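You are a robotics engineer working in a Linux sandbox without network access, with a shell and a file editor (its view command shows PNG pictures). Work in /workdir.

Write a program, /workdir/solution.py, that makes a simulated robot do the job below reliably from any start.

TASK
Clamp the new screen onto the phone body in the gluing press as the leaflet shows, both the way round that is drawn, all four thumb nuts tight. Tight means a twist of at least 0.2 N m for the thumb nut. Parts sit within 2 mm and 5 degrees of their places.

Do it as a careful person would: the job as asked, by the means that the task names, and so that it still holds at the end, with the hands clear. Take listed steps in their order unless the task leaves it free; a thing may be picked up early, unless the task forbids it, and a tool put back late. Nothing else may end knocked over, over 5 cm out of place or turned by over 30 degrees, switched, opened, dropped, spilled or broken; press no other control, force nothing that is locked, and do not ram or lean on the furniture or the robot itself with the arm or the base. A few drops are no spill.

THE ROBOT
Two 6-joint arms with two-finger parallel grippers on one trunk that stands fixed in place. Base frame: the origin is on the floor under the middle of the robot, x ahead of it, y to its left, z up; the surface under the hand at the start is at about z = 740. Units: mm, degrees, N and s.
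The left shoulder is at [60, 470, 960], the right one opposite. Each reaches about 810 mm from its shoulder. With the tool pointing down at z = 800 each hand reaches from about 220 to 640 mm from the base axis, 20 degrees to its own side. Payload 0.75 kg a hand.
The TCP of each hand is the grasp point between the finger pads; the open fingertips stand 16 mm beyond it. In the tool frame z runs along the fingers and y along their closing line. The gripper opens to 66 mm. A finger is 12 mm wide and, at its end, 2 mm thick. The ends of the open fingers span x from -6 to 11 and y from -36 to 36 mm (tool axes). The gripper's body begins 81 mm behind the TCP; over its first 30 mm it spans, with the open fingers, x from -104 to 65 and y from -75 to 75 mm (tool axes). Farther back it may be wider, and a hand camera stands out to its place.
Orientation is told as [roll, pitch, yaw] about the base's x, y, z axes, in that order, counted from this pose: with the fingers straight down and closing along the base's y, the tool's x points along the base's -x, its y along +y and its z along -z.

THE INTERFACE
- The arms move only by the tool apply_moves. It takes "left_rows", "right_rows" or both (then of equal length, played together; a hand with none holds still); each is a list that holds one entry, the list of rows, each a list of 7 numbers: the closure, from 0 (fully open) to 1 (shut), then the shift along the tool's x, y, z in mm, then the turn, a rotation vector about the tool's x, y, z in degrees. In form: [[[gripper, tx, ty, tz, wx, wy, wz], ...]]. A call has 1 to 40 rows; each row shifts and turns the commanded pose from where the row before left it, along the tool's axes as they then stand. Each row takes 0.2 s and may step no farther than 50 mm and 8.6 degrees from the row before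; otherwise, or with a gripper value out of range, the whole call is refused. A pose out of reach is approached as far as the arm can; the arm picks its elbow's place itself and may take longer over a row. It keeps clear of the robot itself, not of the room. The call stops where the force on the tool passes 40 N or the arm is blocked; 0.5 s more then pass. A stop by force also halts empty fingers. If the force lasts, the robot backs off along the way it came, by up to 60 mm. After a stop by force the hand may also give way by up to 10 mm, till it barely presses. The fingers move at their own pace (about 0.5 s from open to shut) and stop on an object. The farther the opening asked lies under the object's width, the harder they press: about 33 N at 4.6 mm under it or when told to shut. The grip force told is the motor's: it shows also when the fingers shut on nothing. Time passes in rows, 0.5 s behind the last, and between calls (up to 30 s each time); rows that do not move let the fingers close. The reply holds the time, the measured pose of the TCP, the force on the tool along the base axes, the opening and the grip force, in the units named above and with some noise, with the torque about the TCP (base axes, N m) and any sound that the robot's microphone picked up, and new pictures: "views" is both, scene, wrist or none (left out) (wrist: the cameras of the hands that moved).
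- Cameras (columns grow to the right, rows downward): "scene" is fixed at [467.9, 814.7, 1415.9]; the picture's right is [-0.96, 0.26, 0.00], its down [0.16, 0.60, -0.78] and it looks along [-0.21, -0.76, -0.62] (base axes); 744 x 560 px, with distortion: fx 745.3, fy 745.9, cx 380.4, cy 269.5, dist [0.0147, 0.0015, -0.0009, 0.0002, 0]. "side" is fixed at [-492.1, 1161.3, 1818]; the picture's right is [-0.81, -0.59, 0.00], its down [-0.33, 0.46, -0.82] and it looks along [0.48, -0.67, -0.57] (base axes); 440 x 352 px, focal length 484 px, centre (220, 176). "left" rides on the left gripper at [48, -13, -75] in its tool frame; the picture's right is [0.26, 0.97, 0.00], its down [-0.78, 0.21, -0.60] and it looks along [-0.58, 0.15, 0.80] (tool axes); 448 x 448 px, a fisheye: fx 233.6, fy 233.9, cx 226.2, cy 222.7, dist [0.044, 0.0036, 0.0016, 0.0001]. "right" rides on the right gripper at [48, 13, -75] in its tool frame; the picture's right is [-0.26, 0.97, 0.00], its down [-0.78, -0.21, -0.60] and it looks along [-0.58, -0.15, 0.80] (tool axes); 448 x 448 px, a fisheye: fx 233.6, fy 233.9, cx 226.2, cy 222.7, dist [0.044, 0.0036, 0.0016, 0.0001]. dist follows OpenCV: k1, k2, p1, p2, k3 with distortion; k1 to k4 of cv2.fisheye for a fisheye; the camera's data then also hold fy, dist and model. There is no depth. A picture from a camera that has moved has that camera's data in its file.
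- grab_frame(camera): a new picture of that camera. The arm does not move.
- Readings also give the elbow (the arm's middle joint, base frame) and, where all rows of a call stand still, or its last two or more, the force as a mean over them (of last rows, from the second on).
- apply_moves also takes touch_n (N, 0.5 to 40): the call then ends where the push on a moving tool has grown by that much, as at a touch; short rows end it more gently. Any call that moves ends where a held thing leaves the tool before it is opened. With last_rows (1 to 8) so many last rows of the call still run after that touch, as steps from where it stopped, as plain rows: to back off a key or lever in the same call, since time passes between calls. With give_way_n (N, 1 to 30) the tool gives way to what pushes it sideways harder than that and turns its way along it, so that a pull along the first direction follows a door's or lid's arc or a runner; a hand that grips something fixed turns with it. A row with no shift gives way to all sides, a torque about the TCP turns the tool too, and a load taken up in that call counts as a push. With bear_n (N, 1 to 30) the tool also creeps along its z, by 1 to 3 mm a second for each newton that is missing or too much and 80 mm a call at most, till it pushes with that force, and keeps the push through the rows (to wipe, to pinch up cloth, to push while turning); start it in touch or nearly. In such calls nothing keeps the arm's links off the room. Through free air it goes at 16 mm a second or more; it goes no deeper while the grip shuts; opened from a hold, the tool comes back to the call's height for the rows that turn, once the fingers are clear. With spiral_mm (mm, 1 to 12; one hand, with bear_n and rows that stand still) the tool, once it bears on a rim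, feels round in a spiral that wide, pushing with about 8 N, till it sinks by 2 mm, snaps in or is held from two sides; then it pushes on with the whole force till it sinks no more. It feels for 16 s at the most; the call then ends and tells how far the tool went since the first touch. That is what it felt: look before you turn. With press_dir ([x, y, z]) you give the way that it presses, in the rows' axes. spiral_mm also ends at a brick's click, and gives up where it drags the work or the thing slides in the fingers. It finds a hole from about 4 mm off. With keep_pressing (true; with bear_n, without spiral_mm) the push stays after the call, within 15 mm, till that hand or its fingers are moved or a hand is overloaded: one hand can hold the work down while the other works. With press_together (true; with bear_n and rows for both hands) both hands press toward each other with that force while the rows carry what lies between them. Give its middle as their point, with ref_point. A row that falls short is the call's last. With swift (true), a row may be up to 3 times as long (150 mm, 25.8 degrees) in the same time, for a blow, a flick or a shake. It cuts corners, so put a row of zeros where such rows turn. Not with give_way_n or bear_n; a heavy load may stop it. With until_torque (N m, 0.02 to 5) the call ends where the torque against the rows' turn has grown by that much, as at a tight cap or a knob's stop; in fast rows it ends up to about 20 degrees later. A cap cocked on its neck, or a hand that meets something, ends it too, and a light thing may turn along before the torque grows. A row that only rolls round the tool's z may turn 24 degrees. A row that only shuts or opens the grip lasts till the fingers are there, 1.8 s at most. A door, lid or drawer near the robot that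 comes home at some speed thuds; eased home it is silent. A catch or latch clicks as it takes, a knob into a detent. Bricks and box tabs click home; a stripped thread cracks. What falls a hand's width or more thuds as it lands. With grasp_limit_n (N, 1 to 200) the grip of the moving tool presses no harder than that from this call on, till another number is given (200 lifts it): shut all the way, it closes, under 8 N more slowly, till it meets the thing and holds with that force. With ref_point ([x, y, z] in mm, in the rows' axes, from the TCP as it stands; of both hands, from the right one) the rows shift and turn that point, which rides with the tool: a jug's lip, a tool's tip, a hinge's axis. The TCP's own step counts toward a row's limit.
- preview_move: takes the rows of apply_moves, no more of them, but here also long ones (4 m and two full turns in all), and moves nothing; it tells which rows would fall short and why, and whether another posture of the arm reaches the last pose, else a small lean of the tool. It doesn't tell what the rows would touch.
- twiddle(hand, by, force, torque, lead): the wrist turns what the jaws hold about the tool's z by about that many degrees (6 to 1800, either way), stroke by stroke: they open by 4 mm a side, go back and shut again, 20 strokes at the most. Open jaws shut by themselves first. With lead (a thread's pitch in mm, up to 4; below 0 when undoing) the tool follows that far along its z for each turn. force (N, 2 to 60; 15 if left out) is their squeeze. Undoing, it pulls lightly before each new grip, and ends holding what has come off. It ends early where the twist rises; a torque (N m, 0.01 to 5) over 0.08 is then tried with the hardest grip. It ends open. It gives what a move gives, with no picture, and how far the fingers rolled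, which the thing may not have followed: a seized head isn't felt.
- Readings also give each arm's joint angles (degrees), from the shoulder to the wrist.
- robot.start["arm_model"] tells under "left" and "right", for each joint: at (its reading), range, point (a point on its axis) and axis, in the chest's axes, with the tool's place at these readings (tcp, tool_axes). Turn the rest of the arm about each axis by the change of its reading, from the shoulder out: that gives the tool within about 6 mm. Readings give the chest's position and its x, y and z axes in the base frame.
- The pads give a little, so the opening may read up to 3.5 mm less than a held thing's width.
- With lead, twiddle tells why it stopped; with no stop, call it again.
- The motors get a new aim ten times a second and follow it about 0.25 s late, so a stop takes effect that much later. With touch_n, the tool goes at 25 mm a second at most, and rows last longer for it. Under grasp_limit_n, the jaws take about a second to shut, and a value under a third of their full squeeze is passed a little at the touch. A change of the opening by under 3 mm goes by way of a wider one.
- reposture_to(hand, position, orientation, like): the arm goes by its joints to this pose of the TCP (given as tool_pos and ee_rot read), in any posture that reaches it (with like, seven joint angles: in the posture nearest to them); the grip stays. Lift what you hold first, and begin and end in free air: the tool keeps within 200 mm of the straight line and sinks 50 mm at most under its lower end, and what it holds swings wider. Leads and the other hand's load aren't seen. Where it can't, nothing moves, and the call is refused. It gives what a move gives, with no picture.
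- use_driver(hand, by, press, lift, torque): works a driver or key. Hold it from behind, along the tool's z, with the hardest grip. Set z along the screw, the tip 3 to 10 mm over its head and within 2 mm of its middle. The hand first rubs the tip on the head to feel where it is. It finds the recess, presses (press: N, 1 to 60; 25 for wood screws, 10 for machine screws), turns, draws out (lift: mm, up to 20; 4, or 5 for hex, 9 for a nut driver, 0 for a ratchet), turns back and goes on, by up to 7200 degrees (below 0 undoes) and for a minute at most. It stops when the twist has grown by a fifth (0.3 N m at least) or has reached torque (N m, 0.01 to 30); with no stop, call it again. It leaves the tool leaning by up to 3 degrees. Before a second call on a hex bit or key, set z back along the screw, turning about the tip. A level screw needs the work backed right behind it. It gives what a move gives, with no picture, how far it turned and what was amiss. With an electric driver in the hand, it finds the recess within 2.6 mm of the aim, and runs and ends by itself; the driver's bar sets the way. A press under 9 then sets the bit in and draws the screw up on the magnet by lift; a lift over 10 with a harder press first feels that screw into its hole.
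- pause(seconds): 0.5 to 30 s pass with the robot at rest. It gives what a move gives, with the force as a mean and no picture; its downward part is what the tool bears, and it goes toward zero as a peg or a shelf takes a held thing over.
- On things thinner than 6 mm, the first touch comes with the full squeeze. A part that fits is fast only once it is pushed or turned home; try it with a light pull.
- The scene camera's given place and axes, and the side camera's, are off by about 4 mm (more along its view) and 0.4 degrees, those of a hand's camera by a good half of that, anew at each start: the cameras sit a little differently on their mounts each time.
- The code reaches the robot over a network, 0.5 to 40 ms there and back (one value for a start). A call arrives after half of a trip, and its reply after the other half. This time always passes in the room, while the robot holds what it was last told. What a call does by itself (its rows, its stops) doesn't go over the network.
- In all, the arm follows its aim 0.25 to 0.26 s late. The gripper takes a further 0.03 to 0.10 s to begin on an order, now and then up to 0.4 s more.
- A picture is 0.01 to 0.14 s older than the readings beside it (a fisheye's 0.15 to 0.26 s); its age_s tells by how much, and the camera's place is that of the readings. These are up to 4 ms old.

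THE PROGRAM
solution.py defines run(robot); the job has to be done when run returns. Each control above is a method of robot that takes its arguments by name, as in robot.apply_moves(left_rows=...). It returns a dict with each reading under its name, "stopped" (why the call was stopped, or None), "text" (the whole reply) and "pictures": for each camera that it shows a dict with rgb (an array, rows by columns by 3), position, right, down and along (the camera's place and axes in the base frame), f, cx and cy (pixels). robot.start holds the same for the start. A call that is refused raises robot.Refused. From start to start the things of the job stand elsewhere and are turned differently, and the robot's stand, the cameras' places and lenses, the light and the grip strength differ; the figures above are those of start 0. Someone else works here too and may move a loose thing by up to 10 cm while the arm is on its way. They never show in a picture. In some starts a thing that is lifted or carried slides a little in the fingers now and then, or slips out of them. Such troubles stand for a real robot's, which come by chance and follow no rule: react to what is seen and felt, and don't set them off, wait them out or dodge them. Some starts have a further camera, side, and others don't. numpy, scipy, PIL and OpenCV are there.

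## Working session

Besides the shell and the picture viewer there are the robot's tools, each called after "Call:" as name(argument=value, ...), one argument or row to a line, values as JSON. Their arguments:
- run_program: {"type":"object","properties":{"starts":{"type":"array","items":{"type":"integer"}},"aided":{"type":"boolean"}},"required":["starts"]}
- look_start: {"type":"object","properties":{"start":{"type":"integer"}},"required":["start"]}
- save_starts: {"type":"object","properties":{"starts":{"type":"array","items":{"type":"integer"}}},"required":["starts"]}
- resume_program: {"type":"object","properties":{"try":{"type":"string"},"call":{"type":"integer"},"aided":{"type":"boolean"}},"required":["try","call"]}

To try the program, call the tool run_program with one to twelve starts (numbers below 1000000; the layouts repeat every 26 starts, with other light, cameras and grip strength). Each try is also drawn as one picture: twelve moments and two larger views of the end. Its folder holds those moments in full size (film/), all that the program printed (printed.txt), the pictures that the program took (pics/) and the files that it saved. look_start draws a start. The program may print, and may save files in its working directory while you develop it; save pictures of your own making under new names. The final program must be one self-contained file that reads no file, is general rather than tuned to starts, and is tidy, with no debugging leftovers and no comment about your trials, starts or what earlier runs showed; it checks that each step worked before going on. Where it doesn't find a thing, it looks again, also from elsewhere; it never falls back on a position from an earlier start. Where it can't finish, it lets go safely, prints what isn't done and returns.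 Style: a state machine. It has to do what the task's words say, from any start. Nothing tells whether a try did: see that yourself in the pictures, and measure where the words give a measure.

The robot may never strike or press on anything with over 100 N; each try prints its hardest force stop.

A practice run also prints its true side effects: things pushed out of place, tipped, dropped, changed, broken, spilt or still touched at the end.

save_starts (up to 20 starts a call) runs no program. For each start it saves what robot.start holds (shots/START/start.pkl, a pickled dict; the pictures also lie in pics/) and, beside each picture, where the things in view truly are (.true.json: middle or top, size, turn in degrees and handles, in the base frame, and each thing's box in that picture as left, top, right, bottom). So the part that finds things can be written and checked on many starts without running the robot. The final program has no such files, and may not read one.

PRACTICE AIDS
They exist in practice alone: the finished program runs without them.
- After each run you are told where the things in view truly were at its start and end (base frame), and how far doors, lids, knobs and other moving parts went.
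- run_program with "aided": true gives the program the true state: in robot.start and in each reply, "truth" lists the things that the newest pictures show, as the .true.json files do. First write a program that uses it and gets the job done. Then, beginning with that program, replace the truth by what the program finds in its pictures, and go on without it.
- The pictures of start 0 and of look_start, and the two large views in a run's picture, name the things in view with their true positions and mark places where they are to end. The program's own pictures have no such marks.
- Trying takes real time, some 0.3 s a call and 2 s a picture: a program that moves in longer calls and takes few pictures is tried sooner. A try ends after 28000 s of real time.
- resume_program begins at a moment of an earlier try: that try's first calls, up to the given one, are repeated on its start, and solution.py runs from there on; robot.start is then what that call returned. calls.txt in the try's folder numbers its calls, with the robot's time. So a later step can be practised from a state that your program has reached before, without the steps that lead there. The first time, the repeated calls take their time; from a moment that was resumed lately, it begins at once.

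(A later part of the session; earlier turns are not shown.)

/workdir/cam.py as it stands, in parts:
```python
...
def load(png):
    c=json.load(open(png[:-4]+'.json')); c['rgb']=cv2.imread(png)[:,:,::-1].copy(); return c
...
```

View /workdir/v/a.png

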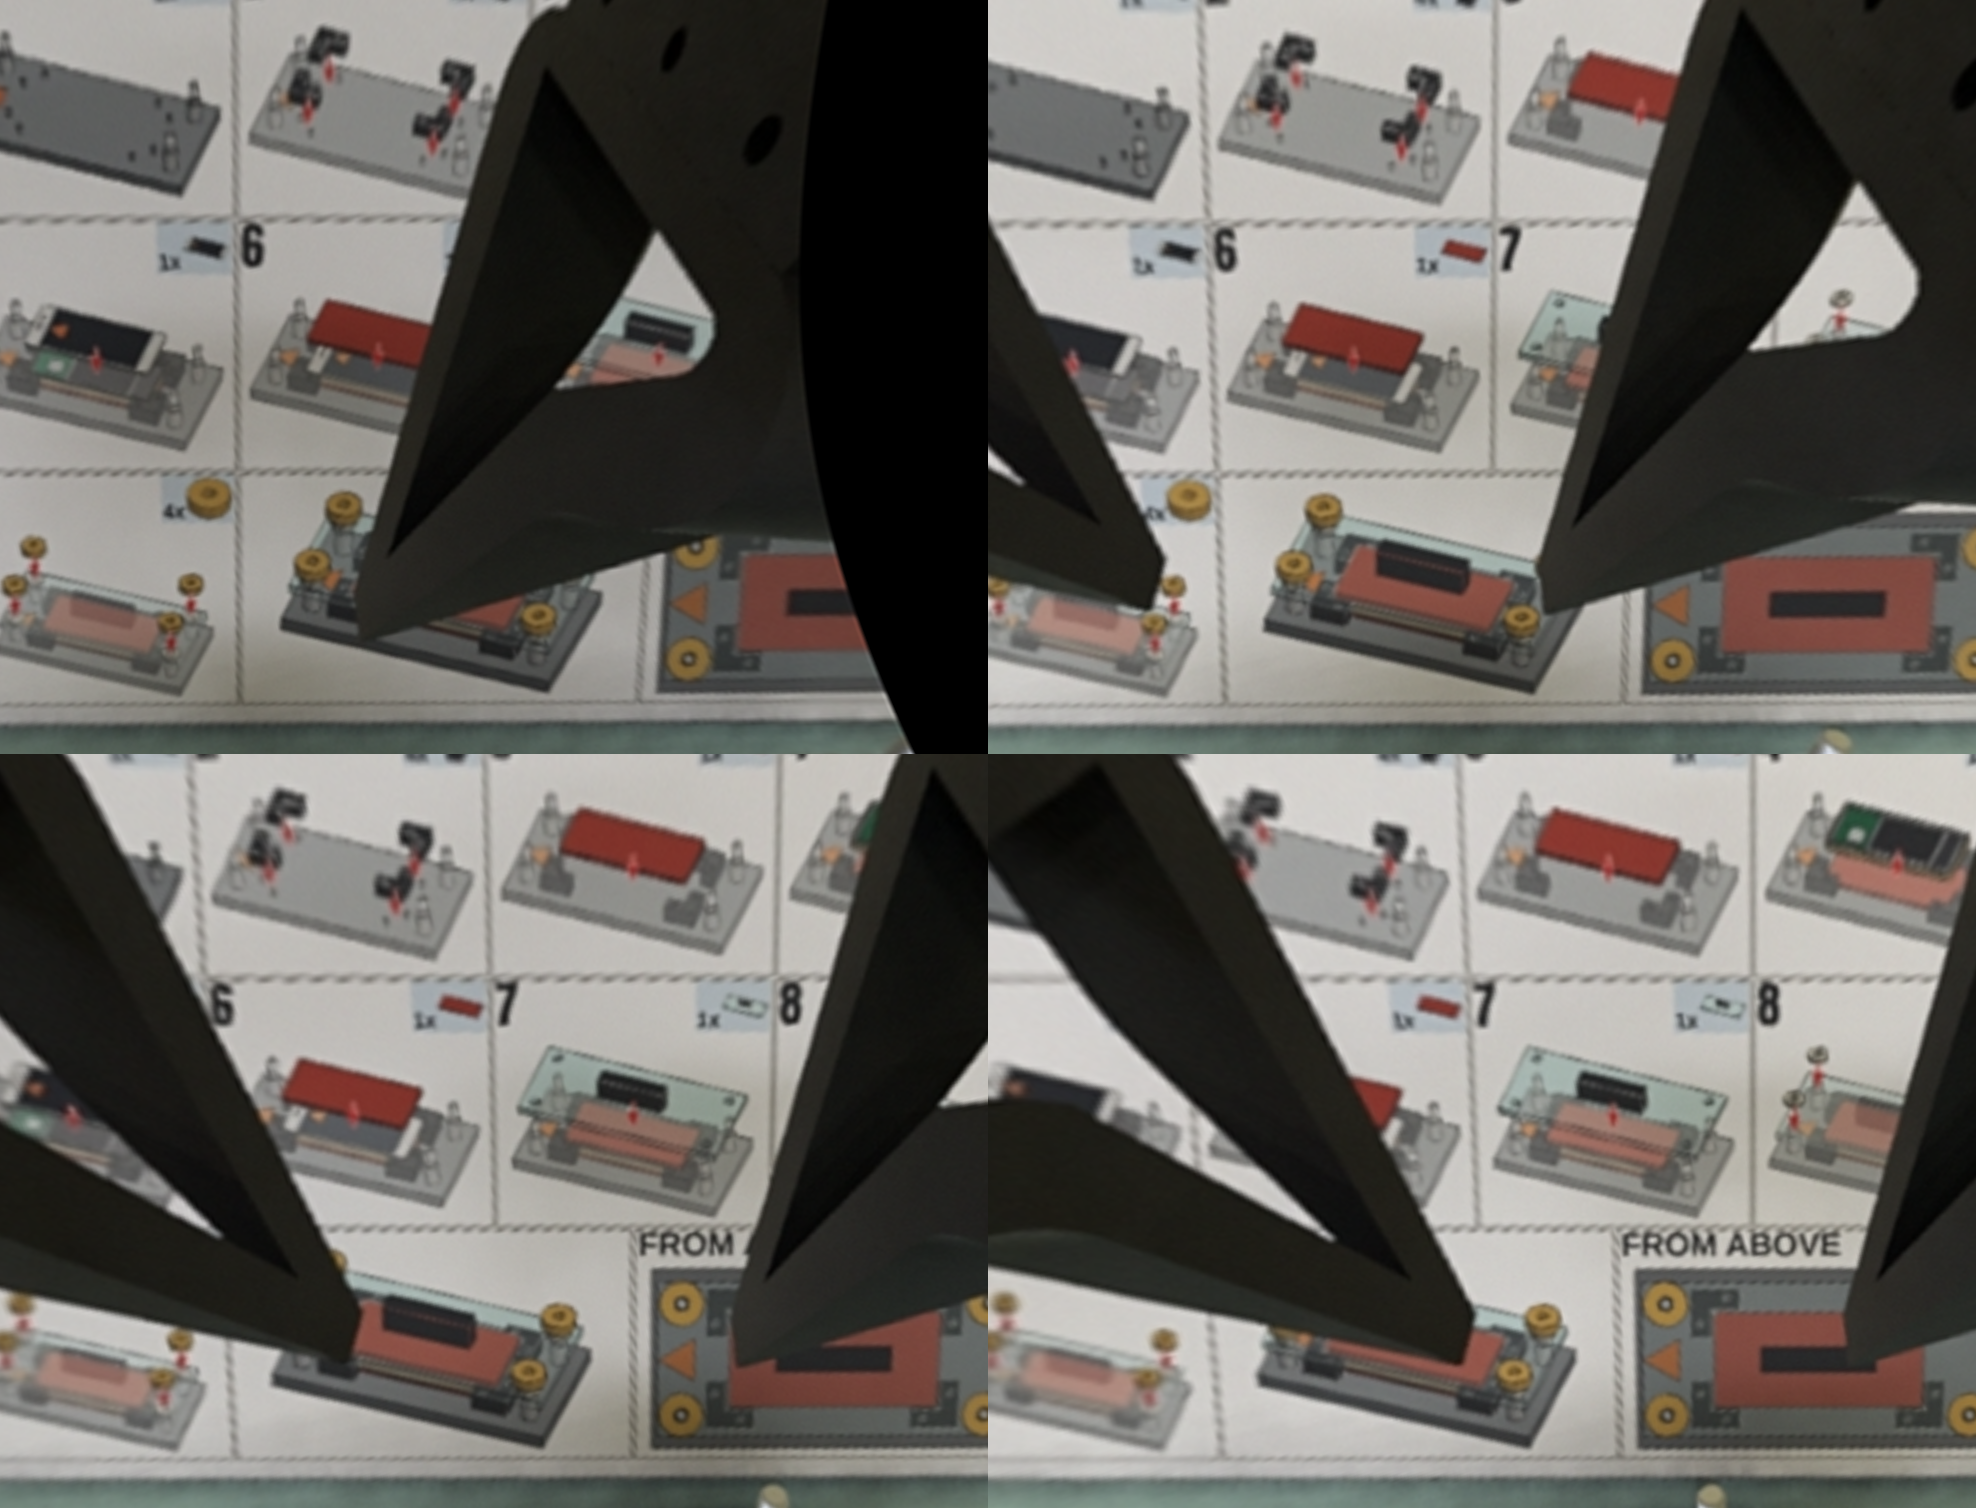

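```bash
cd /workdir; cat > t1.py <<'E'
import pickle,numpy as np
from scipy.spatial.transform import Rotation as Rot
np.set_printoptions(precision=2,suppress=True,linewidth=160)
R0=np.diag([-1.,1,-1])
def rot_of(rpy): return Rot.from_euler('xyz',rpy,degrees=True).as_matrix()@R0
def fk(m,q):
    R=np.eye(3);t=np.zeros(3);out=[]
    for a,p,ax,qq in zip(m['at'],m['point'],m['axis'],q):
        ax=np.array(ax);p=np.array(p)
        out.append((R@p+t,R@ax))
        if np.linalg.norm(ax)<.5: continue
        r=Rot.from_rotvec(ax/np.linalg.norm(ax)*np.radians(qq-a)).as_matrix()
        t=R@(p-r@p)+t;R=R@r
    return R@np.array(m['tcp'])+t,R@np.array(m['tool_axes']).T,out
for st in (0,1,2):
  s=pickle.load(open(f'shots/{st}/start.pkl','rb'))
  print(s['chest position'],s['left_tool_pos'],s['right_tool_pos'], list(s['pictures']))
  for h in ('left','right'):
    p,R,o=fk(s['arm_model'][h],[0]*7)
    print(h,p,R.ravel())
    if st==0:
        for x in o: print('   ',x)
s=pickle.load(open('shots/0/start.pkl','rb'))
L=pickle.load(open('runs/003_start0/log.pkl','rb'))
for o in L:
    p,R,_=fk(s['arm_model']['left'],o['left_joint angles'])
    print(o['left_joint angles'],p+s['chest position']-o['left_tool_pos'],np.degrees(Rot.from_matrix(R@rot_of(o['left_ee_rot']).T).as_rotvec()))
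c=o['pictures']['left']; R=rot_of(o['left_ee_rot'])
print(R.T@(c['position']-o['left_tool_pos']),R.T@c['right'],R.T@c['down'],R.T@c['along'])
print(o['truth'])
for st in range(40):
  s=pickle.load(open(f'shots/{st}/start.pkl','rb'))
  c=s['pictures']['left'];d=s['pictures']['scene']
  print(st,s['left_tool_pos'],s['right_tool_pos'],s['left_opening'],c['f'],c['cx'],c['cy'],c['rgb'].shape,d['position'],d['f'],d['rgb'].shape,'side' in s['pictures'])
E
python3 t1.py
```

```text
[0.0, -0.2, 959.8] [335.2, 110.7, 1008.2] [375.6, -180.8, 1008.6] ['scene', 'right', 'left', 'side']
left [119.29 469.99 799.69] [ 1.  0. -0. -0.  1.  0.  0.  0.  1.]
    (array([ 60., 470., -48.]), array([ 0.,  0., -1.]))
    (array([ 60., 470.,   0.]), array([0., 1., 0.]))
    (array([ 60., 470.,   0.]), array([0., 0., 0.]))
    (array([119.51, 469.99, 299.97]), array([ 0.,  1., -0.]))
    (array([119.49, 470.01, 500.03]), array([ 0.,  0., -1.]))
    (array([119.43, 469.97, 599.96]), array([-0.,  1., -0.]))
    (array([119.39, 469.92, 704.78]), array([ 0., -0., -1.]))
right [ 119.49 -469.99  799.73] [ 1. -0. -0.  0.  1. -0.  0. -0.  1.]
    (array([  60. , -470. ,  -48.1]), array([0., 0., 1.]))
    (array([  60., -470.,    0.]), array([0., 1., 0.]))
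    (array([  60., -470.,    0.]), array([0., 0., 0.]))
    (array([ 119.53, -470.02,  299.94]), array([ 0.,  1., -0.]))
    (array([ 119.5 , -470.02,  500.01]), array([ 0., -0.,  1.]))
    (array([ 119.54, -469.99,  600.  ]), array([0., 1., 0.]))
    (array([ 119.57, -470.03,  704.72]), array([ 0., -0.,  1.]))
[0.0, -0.2, 960.1] [275.9, 85.6, 1072.0] [357.4, -215.5, 1021.8] ['scene', 'right', 'left', 'side']
left [119.5  470.01 799.72] [ 1.  0. -0. -0.  1. -0.  0.  0.  1.]
right [ 119.64 -470.03  799.8 ] [ 1. -0. -0.  0.  1.  0.  0. -0.  1.]
[0.0, 0.1, 959.8] [314.7, 161.7, 1058.8] [316.3, -156.9, 1042.0] ['scene', 'right', 'left', 'side']
left [119.46 470.02 799.77] [ 1.  0. -0. -0.  1.  0.  0. -0.  1.]
right [ 119.49 -469.94  799.75] [ 1. -0. -0.  0.  1.  0.  0.  0.  1.]
[43.0, 25.1, 0.0, 81.3, -15.1, 59.1, 49.4] [ 0.06 -0.23  0.21] [-0.   -0.02 -0.03]
[50.7, 42.0, 0.0, 52.7, -15.7, 73.0, 53.5] [-0.22 -0.48 -0.32] [-0.04  0.05 -0.03]
[39.7, 24.0, 0.0, 76.9, -17.6, 62.0, 46.0] [ 0.07 -0.25 -0.28] [ 0.02 -0.01  0.06]
[45.3, 34.4, 0.0, 58.2, -18.2, 70.5, 48.7] [-0.17 -0.52 -0.51] [0.08 0.01 0.03]
[50.5, 55.1, 0.0, 19.2, -18.6, 89.4, 48.0] [-0.2  -0.42  0.55] [-0.08 -0.01  0.04]
[40.7, 28.2, 0.0, 90.3, -22.2, 45.8, 54.1] [-0.23  0.27 -0.55] [0.05 0.01 0.02]
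[47.0, 35.5, 0.0, 75.2, -22.2, 54.0, 57.4] [ 0.17  0.29 -0.43] [ 0.03  0.04 -0.01]
[51.9, 48.2, 0.0, 52.0, -21.3, 65.6, 58.0] [-0.33 -0.08 -0.14] [ 0.08  0.01 -0.03]
[54.7, 68.4, 0.0, 12.6, -20.2, 84.4, 54.2] [ 0.18 -0.    0.23] [-0.03 -0.02 -0.05]
[46.8, 48.0, 0.0, 51.3, 0.1, 81.8, 47.0] [-0.08 -0.4   0.4 ] [-0.06 -0.03  0.07]
[46.8, 48.3, 0.0, 57.0, 0.1, 74.2, 46.9] [ 0.13 -0.49  0.32] [-0.03 -0.12 -0.03]
[51.1, 70.8, 0.0, 15.9, 0.1, 93.4, 50.7] [-0.17 -0.23  0.17] [ 0.01 -0.01 -0.06]
[40.5, 39.9, 0.0, 78.7, 0.4, 62.7, 40.7] [-0.33 -0.41 -0.55] [-0.02 -0.03 -0.06]
[33.4, 24.6, 0.0, 106.0, 0.4, 50.0, 33.2] [ 0.18 -0.1  -0.41] [-0.02  0.02  0.  ]
[45.1, 10.9, 0.0, 127.8, 0.2, 41.5, 44.9] [ 0.14 -0.01 -0.24] [ 0.05 -0.01  0.09]
[60.7, 29.2, 0.0, 95.3, -0.2, 55.1, 60.7] [-0.51 -0.01 -0.55] [0.03 0.01 0.03]
[ 49.36 -11.98 -74.88] [0.26 0.97 0.  ] [-0.78  0.21 -0.6 ] [-0.58  0.15  0.8 ]
[{'name': 'press base', 'centre': [470.0, 66.0, 767.0], 'size': [220.0, 110.0, 55.0], 'yaw': -87.0, 'tilt': 0, 'foot_top_z': [740.0, 795.0]}, {'name': 'corner block', 'centre': [552.0, -234.0, 748.0], 'size': [29.0, 29.0, 17.0], 'yaw': -60.0, 'tilt': 0, 'foot_top_z': [740.0, 757.0]}, {'name': 'nylon washer', 'centre': [281.0, -162.0, 755.0], 'size': [20.0, 20.0, 4.0], 'yaw': -90.0, 'tilt': 0, 'foot_top_z': [753.0, 757.0]}, {'name': 'corner block', 'centre': [430.0, -111.0, 753.0], 'size': [29.0, 29.0, 17.0], 'yaw': -127.0, 'tilt': 0, 'foot_top_z': [745.0, 762.0]}, {'name': 'nylon washer', 'centre': [347.0, -162.0, 755.0], 'size': [20.0, 20.0, 4.0], 'yaw': -90.0, 'tilt': 0, 'foot_top_z': [753.0, 757.0]}, {'name': 'corner block', 'centre': [273.0, -104.0, 753.0], 'size': [29.0, 29.0, 17.0], 'yaw': -167.0, 'tilt': 0, 'foot_top_z': [745.0, 762.0]}, {'name': 'nylon washer', 'centre': [413.0, -162.0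, 755.0], 'size': [20.0, 20.0, 4.0], 'yaw': -90.0, 'tilt': 0, 'foot_top_z': [753.0, 757.0]}, {'name': 'corner block', 'centre': [370.0, -69.0, 752.0], 'size': [29.0, 29.0, 17.0], 'yaw': 93.0, 'tilt': 16, 'foot_top_z': [740.0, 764.0]}, {'name': 'nylon washer', 'centre': [479.0, -162.0, 755.0], 'size': [20.0, 20.0, 4.0], 'yaw': -90.0, 'tilt': 0, 'foot_top_z': [753.0, 757.0]}, {'name': 'silicone pad', 'centre': [287.0, 328.0, 755.0], 'size': [126.0, 58.0, 5.0], 'yaw': 3.0, 'tilt': 0, 'foot_top_z': [753.0, 758.0]}, {'name': 'silicone pad', 'centre': [441.0, 335.0, 755.0], 'size': [126.0, 58.0, 5.0], 'yaw': 3.0, 'tilt': 0, 'foot_top_z': [753.0, 758.0]}, {'name': 'phone body', 'centre': [445.0, 245.0, 757.0], 'size': [126.0, 58.0, 8.0], 'yaw': -177.0, 'tilt': 0, 'foot_top_z': [753.0, 761.0]}, {'name': 'new screen', 'centre': [291.0, 238.0, 754.0], 'size': [126.0, 58.0, 3.0], 'yaw': -177.0, 'tilt': 0, 'foot_top_z': [753.0, 756.0]}, {'name': 'pressure plate', 'centre': [288.0, 75.0, 756.0], 'size': [212.0, 94.0, 32.0], 'yaw': -78.0, 'tilt': 0, 'foot_top_z': [740.0, 772.0]}, {'name': 'thumb nut', 'centre': [471.0, -260.0, 747.0], 'size': [27.0, 27.0, 14.0], 'yaw': -70.0, 'tilt': 0, 'foot_top_z': [740.0, 754.0]}, {'name': 'thumb nut', 'centre': [432.0, -209.0, 752.0], 'size': [27.0, 27.0, 14.0], 'yaw': 49.0, 'tilt': 0, 'foot_top_z': [745.0, 759.0]}]
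0 [335.2, 110.7, 1008.2] [375.6, -180.8, 1008.6] 65.8 233.6 226.2 222.7 (448, 448, 3) [ 467.9  814.7 1415.9] 745.3 (560, 744, 3) True
1 [275.9, 85.6, 1072.0] [357.4, -215.5, 1021.8] 65.8 233.6 226.2 222.7 (448, 448, 3) [ 159.3 -593.  1544.8] 682.8 (560, 744, 3) True
2 [314.7, 161.7, 1058.8] [316.3, -156.9, 1042.0] 65.9 233.6 226.2 222.7 (448, 448, 3) [ 482.2 -470.4 1604.4] 639.7 (560, 744, 3) True
3 [284.2, 50.9, 1076.5] [315.6, -158.4, 1073.1] 66.3 233.6 226.2 222.7 (448, 448, 3) [ 270.  -717.5 1491.4] 761.7 (560, 744, 3) True
4 [283.5, 50.9, 1073.4] [433.5, -338.3, 1037.8] 66.0 233.6 226.2 222.7 (448, 448, 3) [ 463.3  -30.6 1804.8] 685.9 (560, 744, 3) True
5 [343.0, 80.3, 984.6] [415.9, -254.3, 992.7] 66.0 233.6 226.2 222.7 (448, 448, 3) [ 120.8  -60.6 1760.6] 707.4 (560, 744, 3) True
6 [344.6, 73.0, 1030.2] [394.6, -333.4, 1052.0] 65.8 233.6 226.2 222.7 (448, 448, 3) [  13.  -784.  1834.6] 769.3 (560, 744, 3) True
7 [303.0, 181.5, 1082.0] [329.0, -125.6, 990.7] 66.1 233.6 226.2 222.7 (448, 448, 3) [ 584.1 -500.9 1594.9] 604.9 (560, 744, 3) True
8 [305.3, 179.1, 1075.4] [340.4, -91.1, 1026.7] 65.9 233.6 226.2 222.7 (448, 448, 3) [ 279.2  812.4 1418.6] 684.9 (560, 744, 3) True
9 [452.6, 338.6, 989.6] [274.5, -88.4, 1061.7] 66.0 233.6 226.2 222.7 (448, 448, 3) [-189.2 -403.6 1358.1] 710.4 (560, 744, 3) True
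10 [339.8, 92.3, 1015.9] [394.9, -287.6, 1013.0] 66.0 233.6 226.2 222.7 (448, 448, 3) [ 356.  -762.1 1385.1] 704.0 (560, 744, 3) True
11 [382.9, 164.3, 977.4] [321.6, -145.0, 1001.0] 65.8 233.6 226.2 222.7 (448, 448, 3) [ 492.5 -505.1 1588.8] 611.5 (560, 744, 3) True
12 [340.9, 89.4, 1038.1] [418.8, -292.2, 1026.6] 65.9 233.6 226.2 222.7 (448, 448, 3) [ 229.1 -750.9 1425.6] 769.3 (560, 744, 3) True
13 [328.3, 128.4, 1008.5] [387.6, -152.0, 974.4] 66.2 233.6 226.2 222.7 (448, 448, 3) [-135.  -368.9 1483.4] 702.5 (560, 744, 3) True
14 [279.8, 72.7, 1060.9] [338.0, -245.6, 1069.6] 66.2 233.6 226.2 222.7 (448, 448, 3) [ 178.9 -501.8 1638.1] 736.0 (560, 744, 3) True
15 [286.8, 27.2, 1061.1] [326.3, -318.8, 976.6] 65.8 233.6 226.2 222.7 (448, 448, 3) [ 484.  -714.6 1493.6] 645.9 (560, 744, 3) True
16 [346.6, 61.1, 1026.6] [355.2, -284.4, 974.7] 66.0 233.6 226.2 222.7 (448, 448, 3) [ -14.6 -410.7 1624.3] 719.3 (560, 744, 3) True
17 [333.7, 113.5, 1048.9] [327.8, -128.5, 1051.7] 66.1 233.6 226.2 222.7 (448, 448, 3) [  70.8  766.4 1347. ] 711.8 (560, 744, 3) True
18 [337.9, 100.5, 1006.8] [304.7, -178.9, 1070.6] 65.9 233.6 226.2 222.7 (448, 448, 3) [ 175.3 -673.6 1478.4] 769.3 (560, 744, 3) True
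19 [341.0, 90.2, 991.3] [309.5, -171.1, 1066.9] 66.0 233.6 226.2 222.7 (448, 448, 3) [ 475.8 -493.3 1607.5] 617.2 (560, 744, 3) True
20 [351.7, 7.0, 974.5] [316.2, -272.5, 1071.2] 66.1 233.6 226.2 222.7 (448, 448, 3) [ 130.1 -757.6 1342.3] 679.4 (560, 744, 3) True
21 [341.1, 88.4, 1009.8] [383.8, -162.7, 976.8] 65.9 233.6 226.2 222.7 (448, 448, 3) [ 584.5  540.2 1618.8] 750.5 (560, 744, 3) True
22 [389.9, 146.5, 977.1] [325.8, -134.5, 1010.5] 65.9 233.6 226.2 222.7 (448, 448, 3) [ 576.7 -669.2 1403.7] 644.2 (560, 744, 3) True
23 [331.7, 121.6, 1007.8] [320.8, -147.7, 1062.4] 65.9 233.6 226.2 222.7 (448, 448, 3) [ 498.6 -629.2 1420.1] 663.0 (560, 744, 3) True
24 [370.3, 192.2, 1017.9] [278.5, -74.1, 1062.7] 65.8 233.6 226.2 222.7 (448, 448, 3) [ 347.5 -569.4 1561.1] 718.4 (560, 744, 3) True
25 [343.7, 76.3, 983.1] [316.6, -156.0, 1041.3] 66.0 233.6 226.2 222.7 (448, 448, 3) [ 519.5 -520.4 1636.4] 575.6 (560, 744, 3) True
26 [338.1, 101.0, 1047.0] [302.1, -183.3, 1074.3] 66.0 233.6 226.2 222.7 (448, 448, 3) [ 468.1 -530.5 1633.7] 631.6 (560, 744, 3) True
27 [269.9, 103.4, 1072.9] [260.0, -125.7, 1075.8] 66.2 233.6 226.2 222.7 (448, 448, 3) [ 137.2 -737.5 1353.8] 691.4 (560, 744, 3) True
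28 [393.4, 228.0, 988.1] [319.7, -149.9, 1047.3] 65.9 233.6 226.2 222.7 (448, 448, 3) [ 452.7 -473.8 1605. ] 658.4 (560, 744, 3) True
29 [276.7, 84.4, 1063.6] [356.3, -217.5, 1032.6] 66.1 233.6 226.2 222.7 (448, 448, 3) [ 613.9  694.5 1427.7] 734.9 (560, 744, 3) True
30 [346.2, 63.5, 1023.1] [438.5, -356.8, 974.3] 66.0 233.6 226.2 222.7 (448, 448, 3) [  87.9  691.  1342.5] 691.9 (560, 744, 3) True
31 [341.0, 89.9, 984.6] [353.9, -220.9, 1059.3] 66.1 233.6 226.2 222.7 (448, 448, 3) [ 598.5 -647.6 1441.4] 686.4 (560, 744, 3) True
32 [348.0, 53.6, 1007.0] [471.8, -326.4, 979.6] 66.0 233.6 226.2 222.7 (448, 448, 3) [ 251.7 -634.2 1561.4] 769.3 (560, 744, 3) True
33 [383.7, 162.2, 978.9] [325.8, -134.5, 1037.4] 66.1 233.6 226.2 222.7 (448, 448, 3) [ 643.7 -608.7 1457.1] 674.4 (560, 744, 3) True
34 [373.3, 249.3, 994.0] [341.4, -85.0, 974.5] 65.9 233.6 226.2 222.7 (448, 448, 3) [ 548.9 -614.2 1396.8] 660.5 (560, 744, 3) True
35 [374.8, 183.7, 991.1] [335.6, -105.3, 975.6] 66.2 233.6 226.2 222.7 (448, 448, 3) [ 428.6 -493.2 1553. ] 699.7 (560, 744, 3) True
36 [333.5, 113.6, 1031.4] [313.9, -161.9, 1056.5] 66.2 233.6 226.2 222.7 (448, 448, 3) [ 512.3 -524.  1639.3] 635.3 (560, 744, 3) True
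37 [328.8, 127.2, 982.7] [319.6, -150.6, 1042.0] 65.9 233.6 226.2 222.7 (448, 448, 3) [ 497.6 -698.2 1361.3] 671.5 (560, 744, 3) True
38 [288.0, 16.7, 1070.2] [433.4, -282.1, 1022.4] 66.1 233.6 226.2 222.7 (448, 448, 3) [ -32.8 -785.  1807.2] 769.3 (560, 744, 3) True
39 [268.7, 105.1, 1074.5] [336.4, -104.0, 984.5] 66.2 233.6 226.2 222.7 (448, 448, 3) [ 513.9 -432.9 1594.4] 640.7 (560, 744, 3) True
```

```bash
cd /workdir; mkdir -p lib; cat > lib/kin.py <<'E'
import numpy as np, pickle, cv2, time
from scipy.spatial.transform import Rotation as Rot
R0=np.diag([-1.,1,-1])
def rot_of(rpy): return Rot.from_euler('xyz',rpy,degrees=True).as_matrix()@R0
def rx(a): c,s=np.cos(a),np.sin(a); return np.array([[1,0,0],[0,c,-s],[0,s,c]])
def ry(a): c,s=np.cos(a),np.sin(a); return np.array([[c,0,s],[0,1,0],[-s,0,c]])
def rz(a): c,s=np.cos(a),np.sin(a); return np.array([[c,-s,0],[s,c,0],[0,0,1]])
SH={'left':np.array([60.,470,960]),'right':np.array([60.,-470,960])}
def fk(h,q,full=False):
    R1=rz(q[0]);R2=R1@ry(q[1]);e=SH[h]+R2@[59.55,0,300];R3=R2@ry(q[2]);w=e+R3@[0,0,300]
    R4=R3@rz(q[3]);R5=R4@ry(q[4]);R6=R5@rz(q[5]);p=w+R6[:,2]*199.75
    if full:
        ax=[np.array([0,0,1.]),R1[:,1],R1[:,1],R3[:,2],R4[:,1],R5[:,2]];pt=[SH[h],SH[h],e,w,w,w]
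        J=np.array([np.r_[np.cross(a,p-o),a] for a,o in zip(ax,pt)]).T
        return p,R6,J
    return p,R6
def ik(h,p,R,near=None):
    w=np.asarray(p)-R[:,2]*199.75-SH[h];a=np.hypot(59.55,300);off=np.arctan2(59.55,300)
    q0=np.arctan2(w[1],w[0]);r=np.hypot(w[0],w[1]);d=np.hypot(r,w[2])
    el=np.arccos(np.clip((d*d-a*a-9e4)/(600*a),-1,1))
    q1=np.arctan2(r,w[2])-np.arctan2(300*np.sin(el),a+300*np.cos(el))-off;q2=el+off
    M=(rz(q0)@ry(q1+q2)).T@R
    q4=np.arccos(np.clip(M[2,2],-1,1));q3=np.arctan2(M[1,2],M[0,2]);q5=np.arctan2(M[2,1],-M[2,0])
    return np.array([q0,q1,q2,q3,q4,q5])
def qread(h,o):
    q=np.radians(np.array(o[h+'_joint angles'])[[0,1,3,4,5,6]])
    return q*([-1,1,1,-1,1,-1] if h=='left' else 1)
def tool(h,xy,yaw,tilt): return rz(np.radians(yaw))@ry(np.radians(-tilt))@R0
class Arm:
    def __init__(s,robot,h,log):
        s.r=robot;s.h=h;s.log=log
        s.p=np.array(robot.start[h+'_tool_pos'],float);s.R=rot_of(robot.start[h+'_ee_rot']);s.g=0
    def rows(s,p,R,step=35):
        p=np.array(p,float)
        rv=Rot.from_matrix(s.R.T@R).as_rotvec()
        n=int(max(1,np.ceil(np.linalg.norm(p-s.p)/step),np.ceil(np.degrees(np.linalg.norm(rv))/8)))
        rows=[];Rc=s.R.copy()
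        for i in range(n):
            rows.append([s.g]+list(Rc.T@((p-s.p)/n))+list(np.degrees(rv/n)))
            Rc=Rc@Rot.from_rotvec(rv/n).as_matrix()
        s.p=p;s.R=R
        return rows
    def send(s,rows,views='none',tag='',**kw):
        t=time.time()
        o=s.r.apply_moves(**{s.h+'_rows':[[[float(v) for v in r] for r in rows]]},views=views,**kw)
        o=dict(o);o['cmd']=(s.h,s.p.copy(),s.R.copy(),s.g);o['tag']=tag;o['wall']=time.time()-t;s.log.append(o)
        print(tag,'cmd',np.round(s.p,1),'got',o[s.h+'_tool_pos'],o[s.h+'_ee_rot'],o['stopped'],o[s.h+'_contact_force'],o[s.h+'_opening'],o[s.h+'_gripper_force'],round(o['wall'],2))
        return o
    def go(s,p,R,step=35,views='none',hold=2,tag='',**kw):
        return s.send(s.rows(p,R,step)+[[s.g,0,0,0,0,0,0]]*hold,views,tag,**kw)
E
cat > exp.py <<'E'
def run(robot):
    log=[]
    L=Arm(robot,'left',log);Rr=Arm(robot,'right',log)
    rng=np.random.default_rng(0)
    Rr.go([330,-300,1008],rot_of([0,0,0]))
    for P in ([440,100,900],[330,280,880]):
        L.go(P,R0)
        q0=ik('left',L.p,L.R)
        for j in range(6):
            for d in [.4,.8,1.2,1.6,2,3,2.6,2.2,1.8,1.4,1.0,.6,.2,-.2,-1,0]:
                q=q0.copy();q[j]+=np.radians(d)*(1 if j<3 else 1.0)
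                L.go(*fk('left',q),tag=f'j{j}',hold=3)
        o=robot.pause(seconds=5);o=dict(o);o['cmd']=('left',L.p,L.R,0);o['tag']='pause';log.append(o)
    pickle.dump(log,open('log.pkl','wb'))
E
cat lib/kin.py exp.py > solution.py
```

```text
(no output)
```

Call:
run_program(
  starts=[0,1],
  aided=true,
)

```text
start 0: the program ran to its end; ended at 277 s after 197 calls; force stops 0; side effects: none; picture: runs/004_start0/film.png
truly, at the start (base frame, mm): press base middle [470.0, 66.0, 767.0], turned -87.0 degrees; corner block middle [552.0, -234.0, 748.0], turned -60.0 degrees; nylon washer middle [281.0, -162.0, 755.0], turned -90.0 degrees; corner block middle [430.0, -111.0, 753.0], turned -127.0 degrees; nylon washer middle [347.0, -162.0, 755.0], turned -90.0 degrees; corner block middle [273.0, -104.0, 753.0], turned -167.0 degrees; nylon washer middle [413.0, -162.0, 755.0], turned -90.0 degrees; corner block middle [370.0, -69.0, 752.0], turned 93.0 degrees; nylon washer middle [479.0, -162.0, 755.0], turned -90.0 degrees; silicone pad middle [287.0, 328.0, 755.0], turned 3.0 degrees; silicone pad middle [441.0, 335.0, 755.0], turned 3.0 degrees; phone body middle [445.0, 245.0, 757.0], turned -177.0 degrees; new screen middle [291.0, 238.0, 754.0], turned -177.0 degrees; pressure plate middle [288.0, 75.0, 756.0], turned -78.0 degrees; thumb nut middle [471.0, -260.0, 747.0], turned -70.0 degrees; thumb nut middle [432.0, -209.0, 752.0], turned 49.0 degrees
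truly, at the end (base frame, mm): press base middle [470.0, 66.0, 767.0], turned -87.0 degrees; corner block middle [552.0, -234.0, 748.0], turned -60.0 degrees; nylon washer middle [281.0, -162.0, 755.0], turned -90.0 degrees; corner block middle [430.0, -111.0, 753.0], turned -127.0 degrees; nylon washer middle [347.0, -162.0, 755.0], turned -90.0 degrees; corner block middle [273.0, -104.0, 753.0], turned -167.0 degrees; nylon washer middle [413.0, -162.0, 755.0], turned -90.0 degrees; corner block middle [370.0, -69.0, 752.0], turned 93.0 degrees; nylon washer middle [479.0, -162.0, 755.0], turned -90.0 degrees; silicone pad middle [287.0, 328.0, 755.0], turned 3.0 degrees; silicone pad middle [441.0, 335.0, 755.0], turned 3.0 degrees; phone body middle [445.0, 245.0, 757.0], turned -177.0 degrees; new screen middle [291.0, 238.0, 754.0], turned -177.0 degrees; pressure plate middle [288.0, 75.0, 756.0], turned -78.0 degrees; thumb nut middle [471.0, -260.0, 747.0], turned -70.0 degrees; thumb nut middle [432.0, -209.0, 752.0], turned 49.0 degrees
325.0, 282.6, 880.1] [0.8, 1.4, -0.1] None [-0.1, -0.6, 0.5] 65.8 0.2 1.31
j4 cmd [326.  282.8 880.1] got [325.1, 282.6, 880.1] [0.8, 1.4, -0.1] None [-1.1, 0.1, 0.4] 65.8 0.0 1.55
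j4 cmd [327.1 282.  880. ] got [326.7, 281.7, 880.2] [0.4, 1.0, -0.1] None [-0.9, 0.3, 0.0] 65.8 0.0 2.01
j4 cmd [328.3 281.2 880. ] got [327.9, 280.8, 880.1] [0.2, 0.6, -0.1] None [0.8, -0.6, 0.0] 65.8 0.1 1.37
j4 cmd [329.4 280.4 880. ] got [329.3, 279.7, 880.1] [-0.1, 0.1, -0.1] None [-0.3, 0.2, 0.7] 65.8 0.0 1.47
j4 cmd [330.6 279.6 880. ] got [329.4, 279.6, 880.2] [-0.1, 0.1, -0.1] None [-0.8, 1.2, 0.4] 65.8 0.0 1.28
j4 cmd [332.9 278.  880. ] got [333.0, 276.5, 880.2] [-1.0, -0.8, -0.1] None [0.0, -0.5, -0.5] 65.8 0.1 1.01
j4 cmd [330. 280. 880.] got [331.4, 277.9, 880.1] [-0.7, -0.4, -0.2] None [0.8, -0.4, 0.0] 65.8 0.1 1.3
j5 cmd [330. 280. 880.] got [331.3, 278.0, 880.0] [-0.7, -0.4, -0.2] None [0.3, -0.7, -0.8] 65.8 0.0 1.04
j5 cmd [330. 280. 880.] got [331.1, 278.4, 879.9] [-0.5, -0.4, -0.3] None [0.1, -0.4, -0.6] 65.8 0.0 1.04
j5 cmd [330. 280. 880.] got [331.1, 278.6, 879.7] [-0.4, -0.4, -0.9] None [0.4, 0.0, 0.3] 65.8 0.1 1.17
j5 cmd [330. 280. 880.] got [329.9, 278.3, 879.9] [-0.5, -0.1, -1.4] None [0.5, -1.6, -0.2] 65.8 0.1 1.26
j5 cmd [330. 280. 880.] got [329.1, 279.2, 879.9] [-0.3, 0.1, -2.1] None [1.1, -0.3, 0.5] 65.8 0.0 2.12
j5 cmd [330. 280. 880.] got [329.3, 278.9, 879.8] [-0.4, 0.0, -3.0] None [0.7, -1.3, 1.4] 65.8 0.1 1.24
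j5 cmd [330. 280. 880.] got [329.7, 279.3, 879.4] [-0.2, -0.1, -2.5] None [1.2, 0.1, 0.3] 65.8 0.0 1.18
j5 cmd [330. 280. 880.] got [329.6, 279.3, 879.4] [-0.2, -0.1, -2.1] None [2.0, -0.9, -1.3] 65.8 0.0 1.06
j5 cmd [330. 280. 880.] got [329.5, 279.3, 879.4] [-0.2, -0.1, -2.1] None [1.0, -0.4, -1.0] 65.8 0.2 1.2
j5 cmd [330. 280. 880.] got [329.5, 279.3, 879.4] [-0.2, -0.1, -1.8] None [0.6, -0.6, -0.5] 65.8 0.1 1.1
j5 cmd [330. 280. 880.] got [329.4, 279.3, 879.4] [-0.2, -0.1, -1.1] None [1.7, -1.5, 0.1] 65.8 0.1 1.09
j5 cmd [330. 280. 880.] got [329.3, 279.3, 879.4] [-0.2, -0.1, -0.8] None [0.5, -0.7, -0.4] 65.8 0.1 1.08
j5 cmd [330. 280. 880.] got [329.3, 279.3, 879.5] [-0.2, -0.1, -0.5] None [1.4, -0.5, -0.5] 65.8 0.0 1.25
j5 cmd [330. 280. 880.] got [329.2, 279.2, 879.5] [-0.2, -0.1, -0.2] None [0.8, -0.7, 0.1] 65.8 0.1 1.31
j5 cmd [330. 280. 880.] got [329.2, 279.2, 879.5] [-0.2, -0.1, 0.6] None [1.0, -0.9, -0.5] 65.8 0.1 2.1
j5 cmd [330. 280. 880.] got [329.2, 279.3, 879.8] [-0.3, -0.1, 0.1] None [0.3, -0.3, 0.5] 65.8 0.0 1.25

start 1: the program ran to its end; ended at 275 s after 197 calls; force stops 0; side effects: none; picture: runs/004_start1/film.png
truly, at the start (base frame, mm): press base middle [492.0, 5.0, 767.0], turned -92.0 degrees; corner block middle [473.0, -303.0, 748.0], turned -109.0 degrees; nylon washer middle [331.0, -212.0, 755.0], turned -90.0 degrees; corner block middle [546.0, -289.0, 748.0], turned -149.0 degrees; nylon washer middle [397.0, -212.0, 755.0], turned -90.0 degrees; corner block middle [394.0, -253.0, 753.0], turned -108.0 degrees; nylon washer middle [463.0, -212.0, 755.0], turned -90.0 degrees; corner block middle [640.0, -278.0, 748.0], turned 129.0 degrees; nylon washer middle [529.0, -212.0, 755.0], turned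 -90.0 degrees; silicone pad middle [357.0, 284.0, 755.0], turned 0.0 degrees; silicone pad middle [511.0, 284.0, 755.0], turned 0.0 degrees; phone body middle [511.0, 194.0, 757.0], turned 180.0 degrees; new screen middle [357.0, 194.0, 754.0], turned 180.0 degrees; pressure plate middle [330.0, 0.0, 756.0], turned -85.0 degrees; thumb nut middle [306.0, -304.0, 747.0], turned -117.0 degrees; thumb nut middle [318.0, -256.0, 752.0], turned -178.0 degrees
truly, at the end (base frame, mm): press base middle [492.0, 5.0, 767.0], turned -92.0 degrees; corner block middle [473.0, -303.0, 748.0], turned -109.0 degrees; nylon washer middle [331.0, -212.0, 755.0], turned -90.0 degrees; corner block middle [546.0, -289.0, 748.0], turned -149.0 degrees; nylon washer middle [397.0, -212.0, 755.0], turned -90.0 degrees; corner block middle [394.0, -253.0, 753.0], turned -108.0 degrees; corner block middle [640.0, -278.0, 748.0], turned 129.0 degrees; nylon washer middle [529.0, -212.0, 755.0], turned -90.0 degrees; silicone pad middle [357.0, 284.0, 755.0], turned 0.0 degrees; silicone pad middle [511.0, 284.0, 755.0], turned 0.0 degrees; phone body middle [511.0, 194.0, 757.0], turned 180.0 degrees; new screen middle [357.0, 194.0, 754.0], turned 180.0 degrees; pressure plate middle [330.0, 0.0, 756.0], turned -85.0 degrees; thumb nut middle [306.0, -304.0, 747.0], turned -117.0 degrees; thumb nut middle [318.0, -256.0, 752.0], turned -178.0 degrees; thumb nut middle [520.0, -146.0, 752.0], turned -113.0 degrees
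md [324.9 283.6 880.1] got [323.7, 283.5, 879.9] [0.8, 1.9, -0.1] None [0.4, 0.3, 1.1] 65.8 0.0 0.9
j4 cmd [326.  282.8 880.1] got [325.2, 282.5, 879.9] [0.5, 1.4, -0.2] None [0.4, 0.0, 0.0] 65.8 0.0 0.96
j4 cmd [327.1 282.  880. ] got [326.6, 281.4, 879.9] [0.2, 1.1, -0.1] None [0.9, -0.6, 0.7] 65.8 0.0 1.83
j4 cmd [328.3 281.2 880. ] got [326.6, 281.4, 880.0] [0.1, 1.0, -0.1] None [0.2, -0.1, 0.6] 65.8 0.1 1.4
j4 cmd [329.4 280.4 880. ] got [328.3, 279.9, 879.9] [-0.2, 0.6, -0.1] None [-0.7, 0.5, 0.3] 65.8 0.0 1.56
j4 cmd [330.6 279.6 880. ] got [329.8, 278.9, 879.8] [-0.5, 0.1, 0.1] None [1.5, -0.1, 0.0] 65.8 0.2 1.17
j4 cmd [332.9 278.  880. ] got [331.5, 277.7, 879.7] [-0.9, -0.4, 0.1] None [-0.8, 0.2, 0.4] 65.8 0.0 0.96
j4 cmd [330. 280. 880.] got [329.7, 278.6, 879.8] [-0.5, 0.1, 0.2] None [0.1, -0.3, -0.1] 65.8 0.1 1.48
j5 cmd [330. 280. 880.] got [329.3, 279.1, 879.8] [-0.4, 0.2, 0.0] None [-1.0, 0.4, 0.2] 65.8 0.0 1.2
j5 cmd [330. 280. 880.] got [329.8, 279.5, 879.8] [-0.3, 0.1, -0.2] None [0.6, 0.2, 1.5] 65.8 0.1 1.14
j5 cmd [330. 280. 880.] got [329.9, 278.7, 879.7] [-0.5, 0.1, -1.1] None [0.8, 0.1, 0.4] 65.8 0.0 1.09
j5 cmd [330. 280. 880.] got [330.1, 279.0, 879.6] [-0.4, 0.0, -1.3] None [0.0, -0.4, 0.1] 65.8 0.0 1.24
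j5 cmd [330. 280. 880.] got [329.4, 279.2, 879.7] [-0.3, 0.2, -1.8] None [-0.1, 0.1, 0.0] 65.8 0.0 1.87
j5 cmd [330. 280. 880.] got [329.1, 278.9, 879.7] [-0.4, 0.2, -2.9] None [1.1, -1.1, 0.7] 65.8 0.1 1.36
j5 cmd [330. 280. 880.] got [329.1, 278.9, 879.7] [-0.4, 0.2, -2.9] None [0.6, -1.3, -0.5] 65.8 0.0 1.0
j5 cmd [330. 280. 880.] got [329.3, 279.3, 879.6] [-0.3, 0.2, -2.3] None [0.0, -0.1, 0.2] 65.8 0.0 1.1
j5 cmd [330. 280. 880.] got [329.0, 279.0, 879.6] [-0.4, 0.2, -2.1] None [1.8, -0.8, -0.1] 65.8 0.1 1.16
j5 cmd [330. 280. 880.] got [329.2, 279.3, 879.6] [-0.3, 0.2, -1.5] None [0.4, -0.5, 0.1] 65.8 0.0 1.15
j5 cmd [330. 280. 880.] got [328.9, 279.0, 879.6] [-0.4, 0.2, -1.4] None [0.7, -0.6, 0.0] 65.8 0.0 1.71
j5 cmd [330. 280. 880.] got [329.1, 279.4, 879.6] [-0.2, 0.1, -0.3] None [0.3, 0.4, -0.4] 65.8 0.1 1.19
j5 cmd [330. 280. 880.] got [329.1, 279.3, 879.6] [-0.2, 0.1, -0.3] None [-0.5, -1.0, -0.3] 65.8 0.0 1.16
j5 cmd [330. 280. 880.] got [329.2, 278.7, 879.5] [-0.4, 0.1, -0.1] None [1.7, -0.1, 0.4] 65.8 0.0 2.33
j5 cmd [330. 280. 880.] got [329.4, 279.1, 879.5] [-0.3, 0.0, 1.0] None [1.5, 0.8, 0.3] 65.8 0.0 1.82
j5 cmd [330. 280. 880.] got [328.1, 278.9, 879.5] [-0.4, 0.4, -0.1] None [-1.0, 0.2, 0.3] 65.8 0.0 0.98
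```

```bash
ls /workdir/runs
```

```text
003_start0
004_start0
004_start1
```

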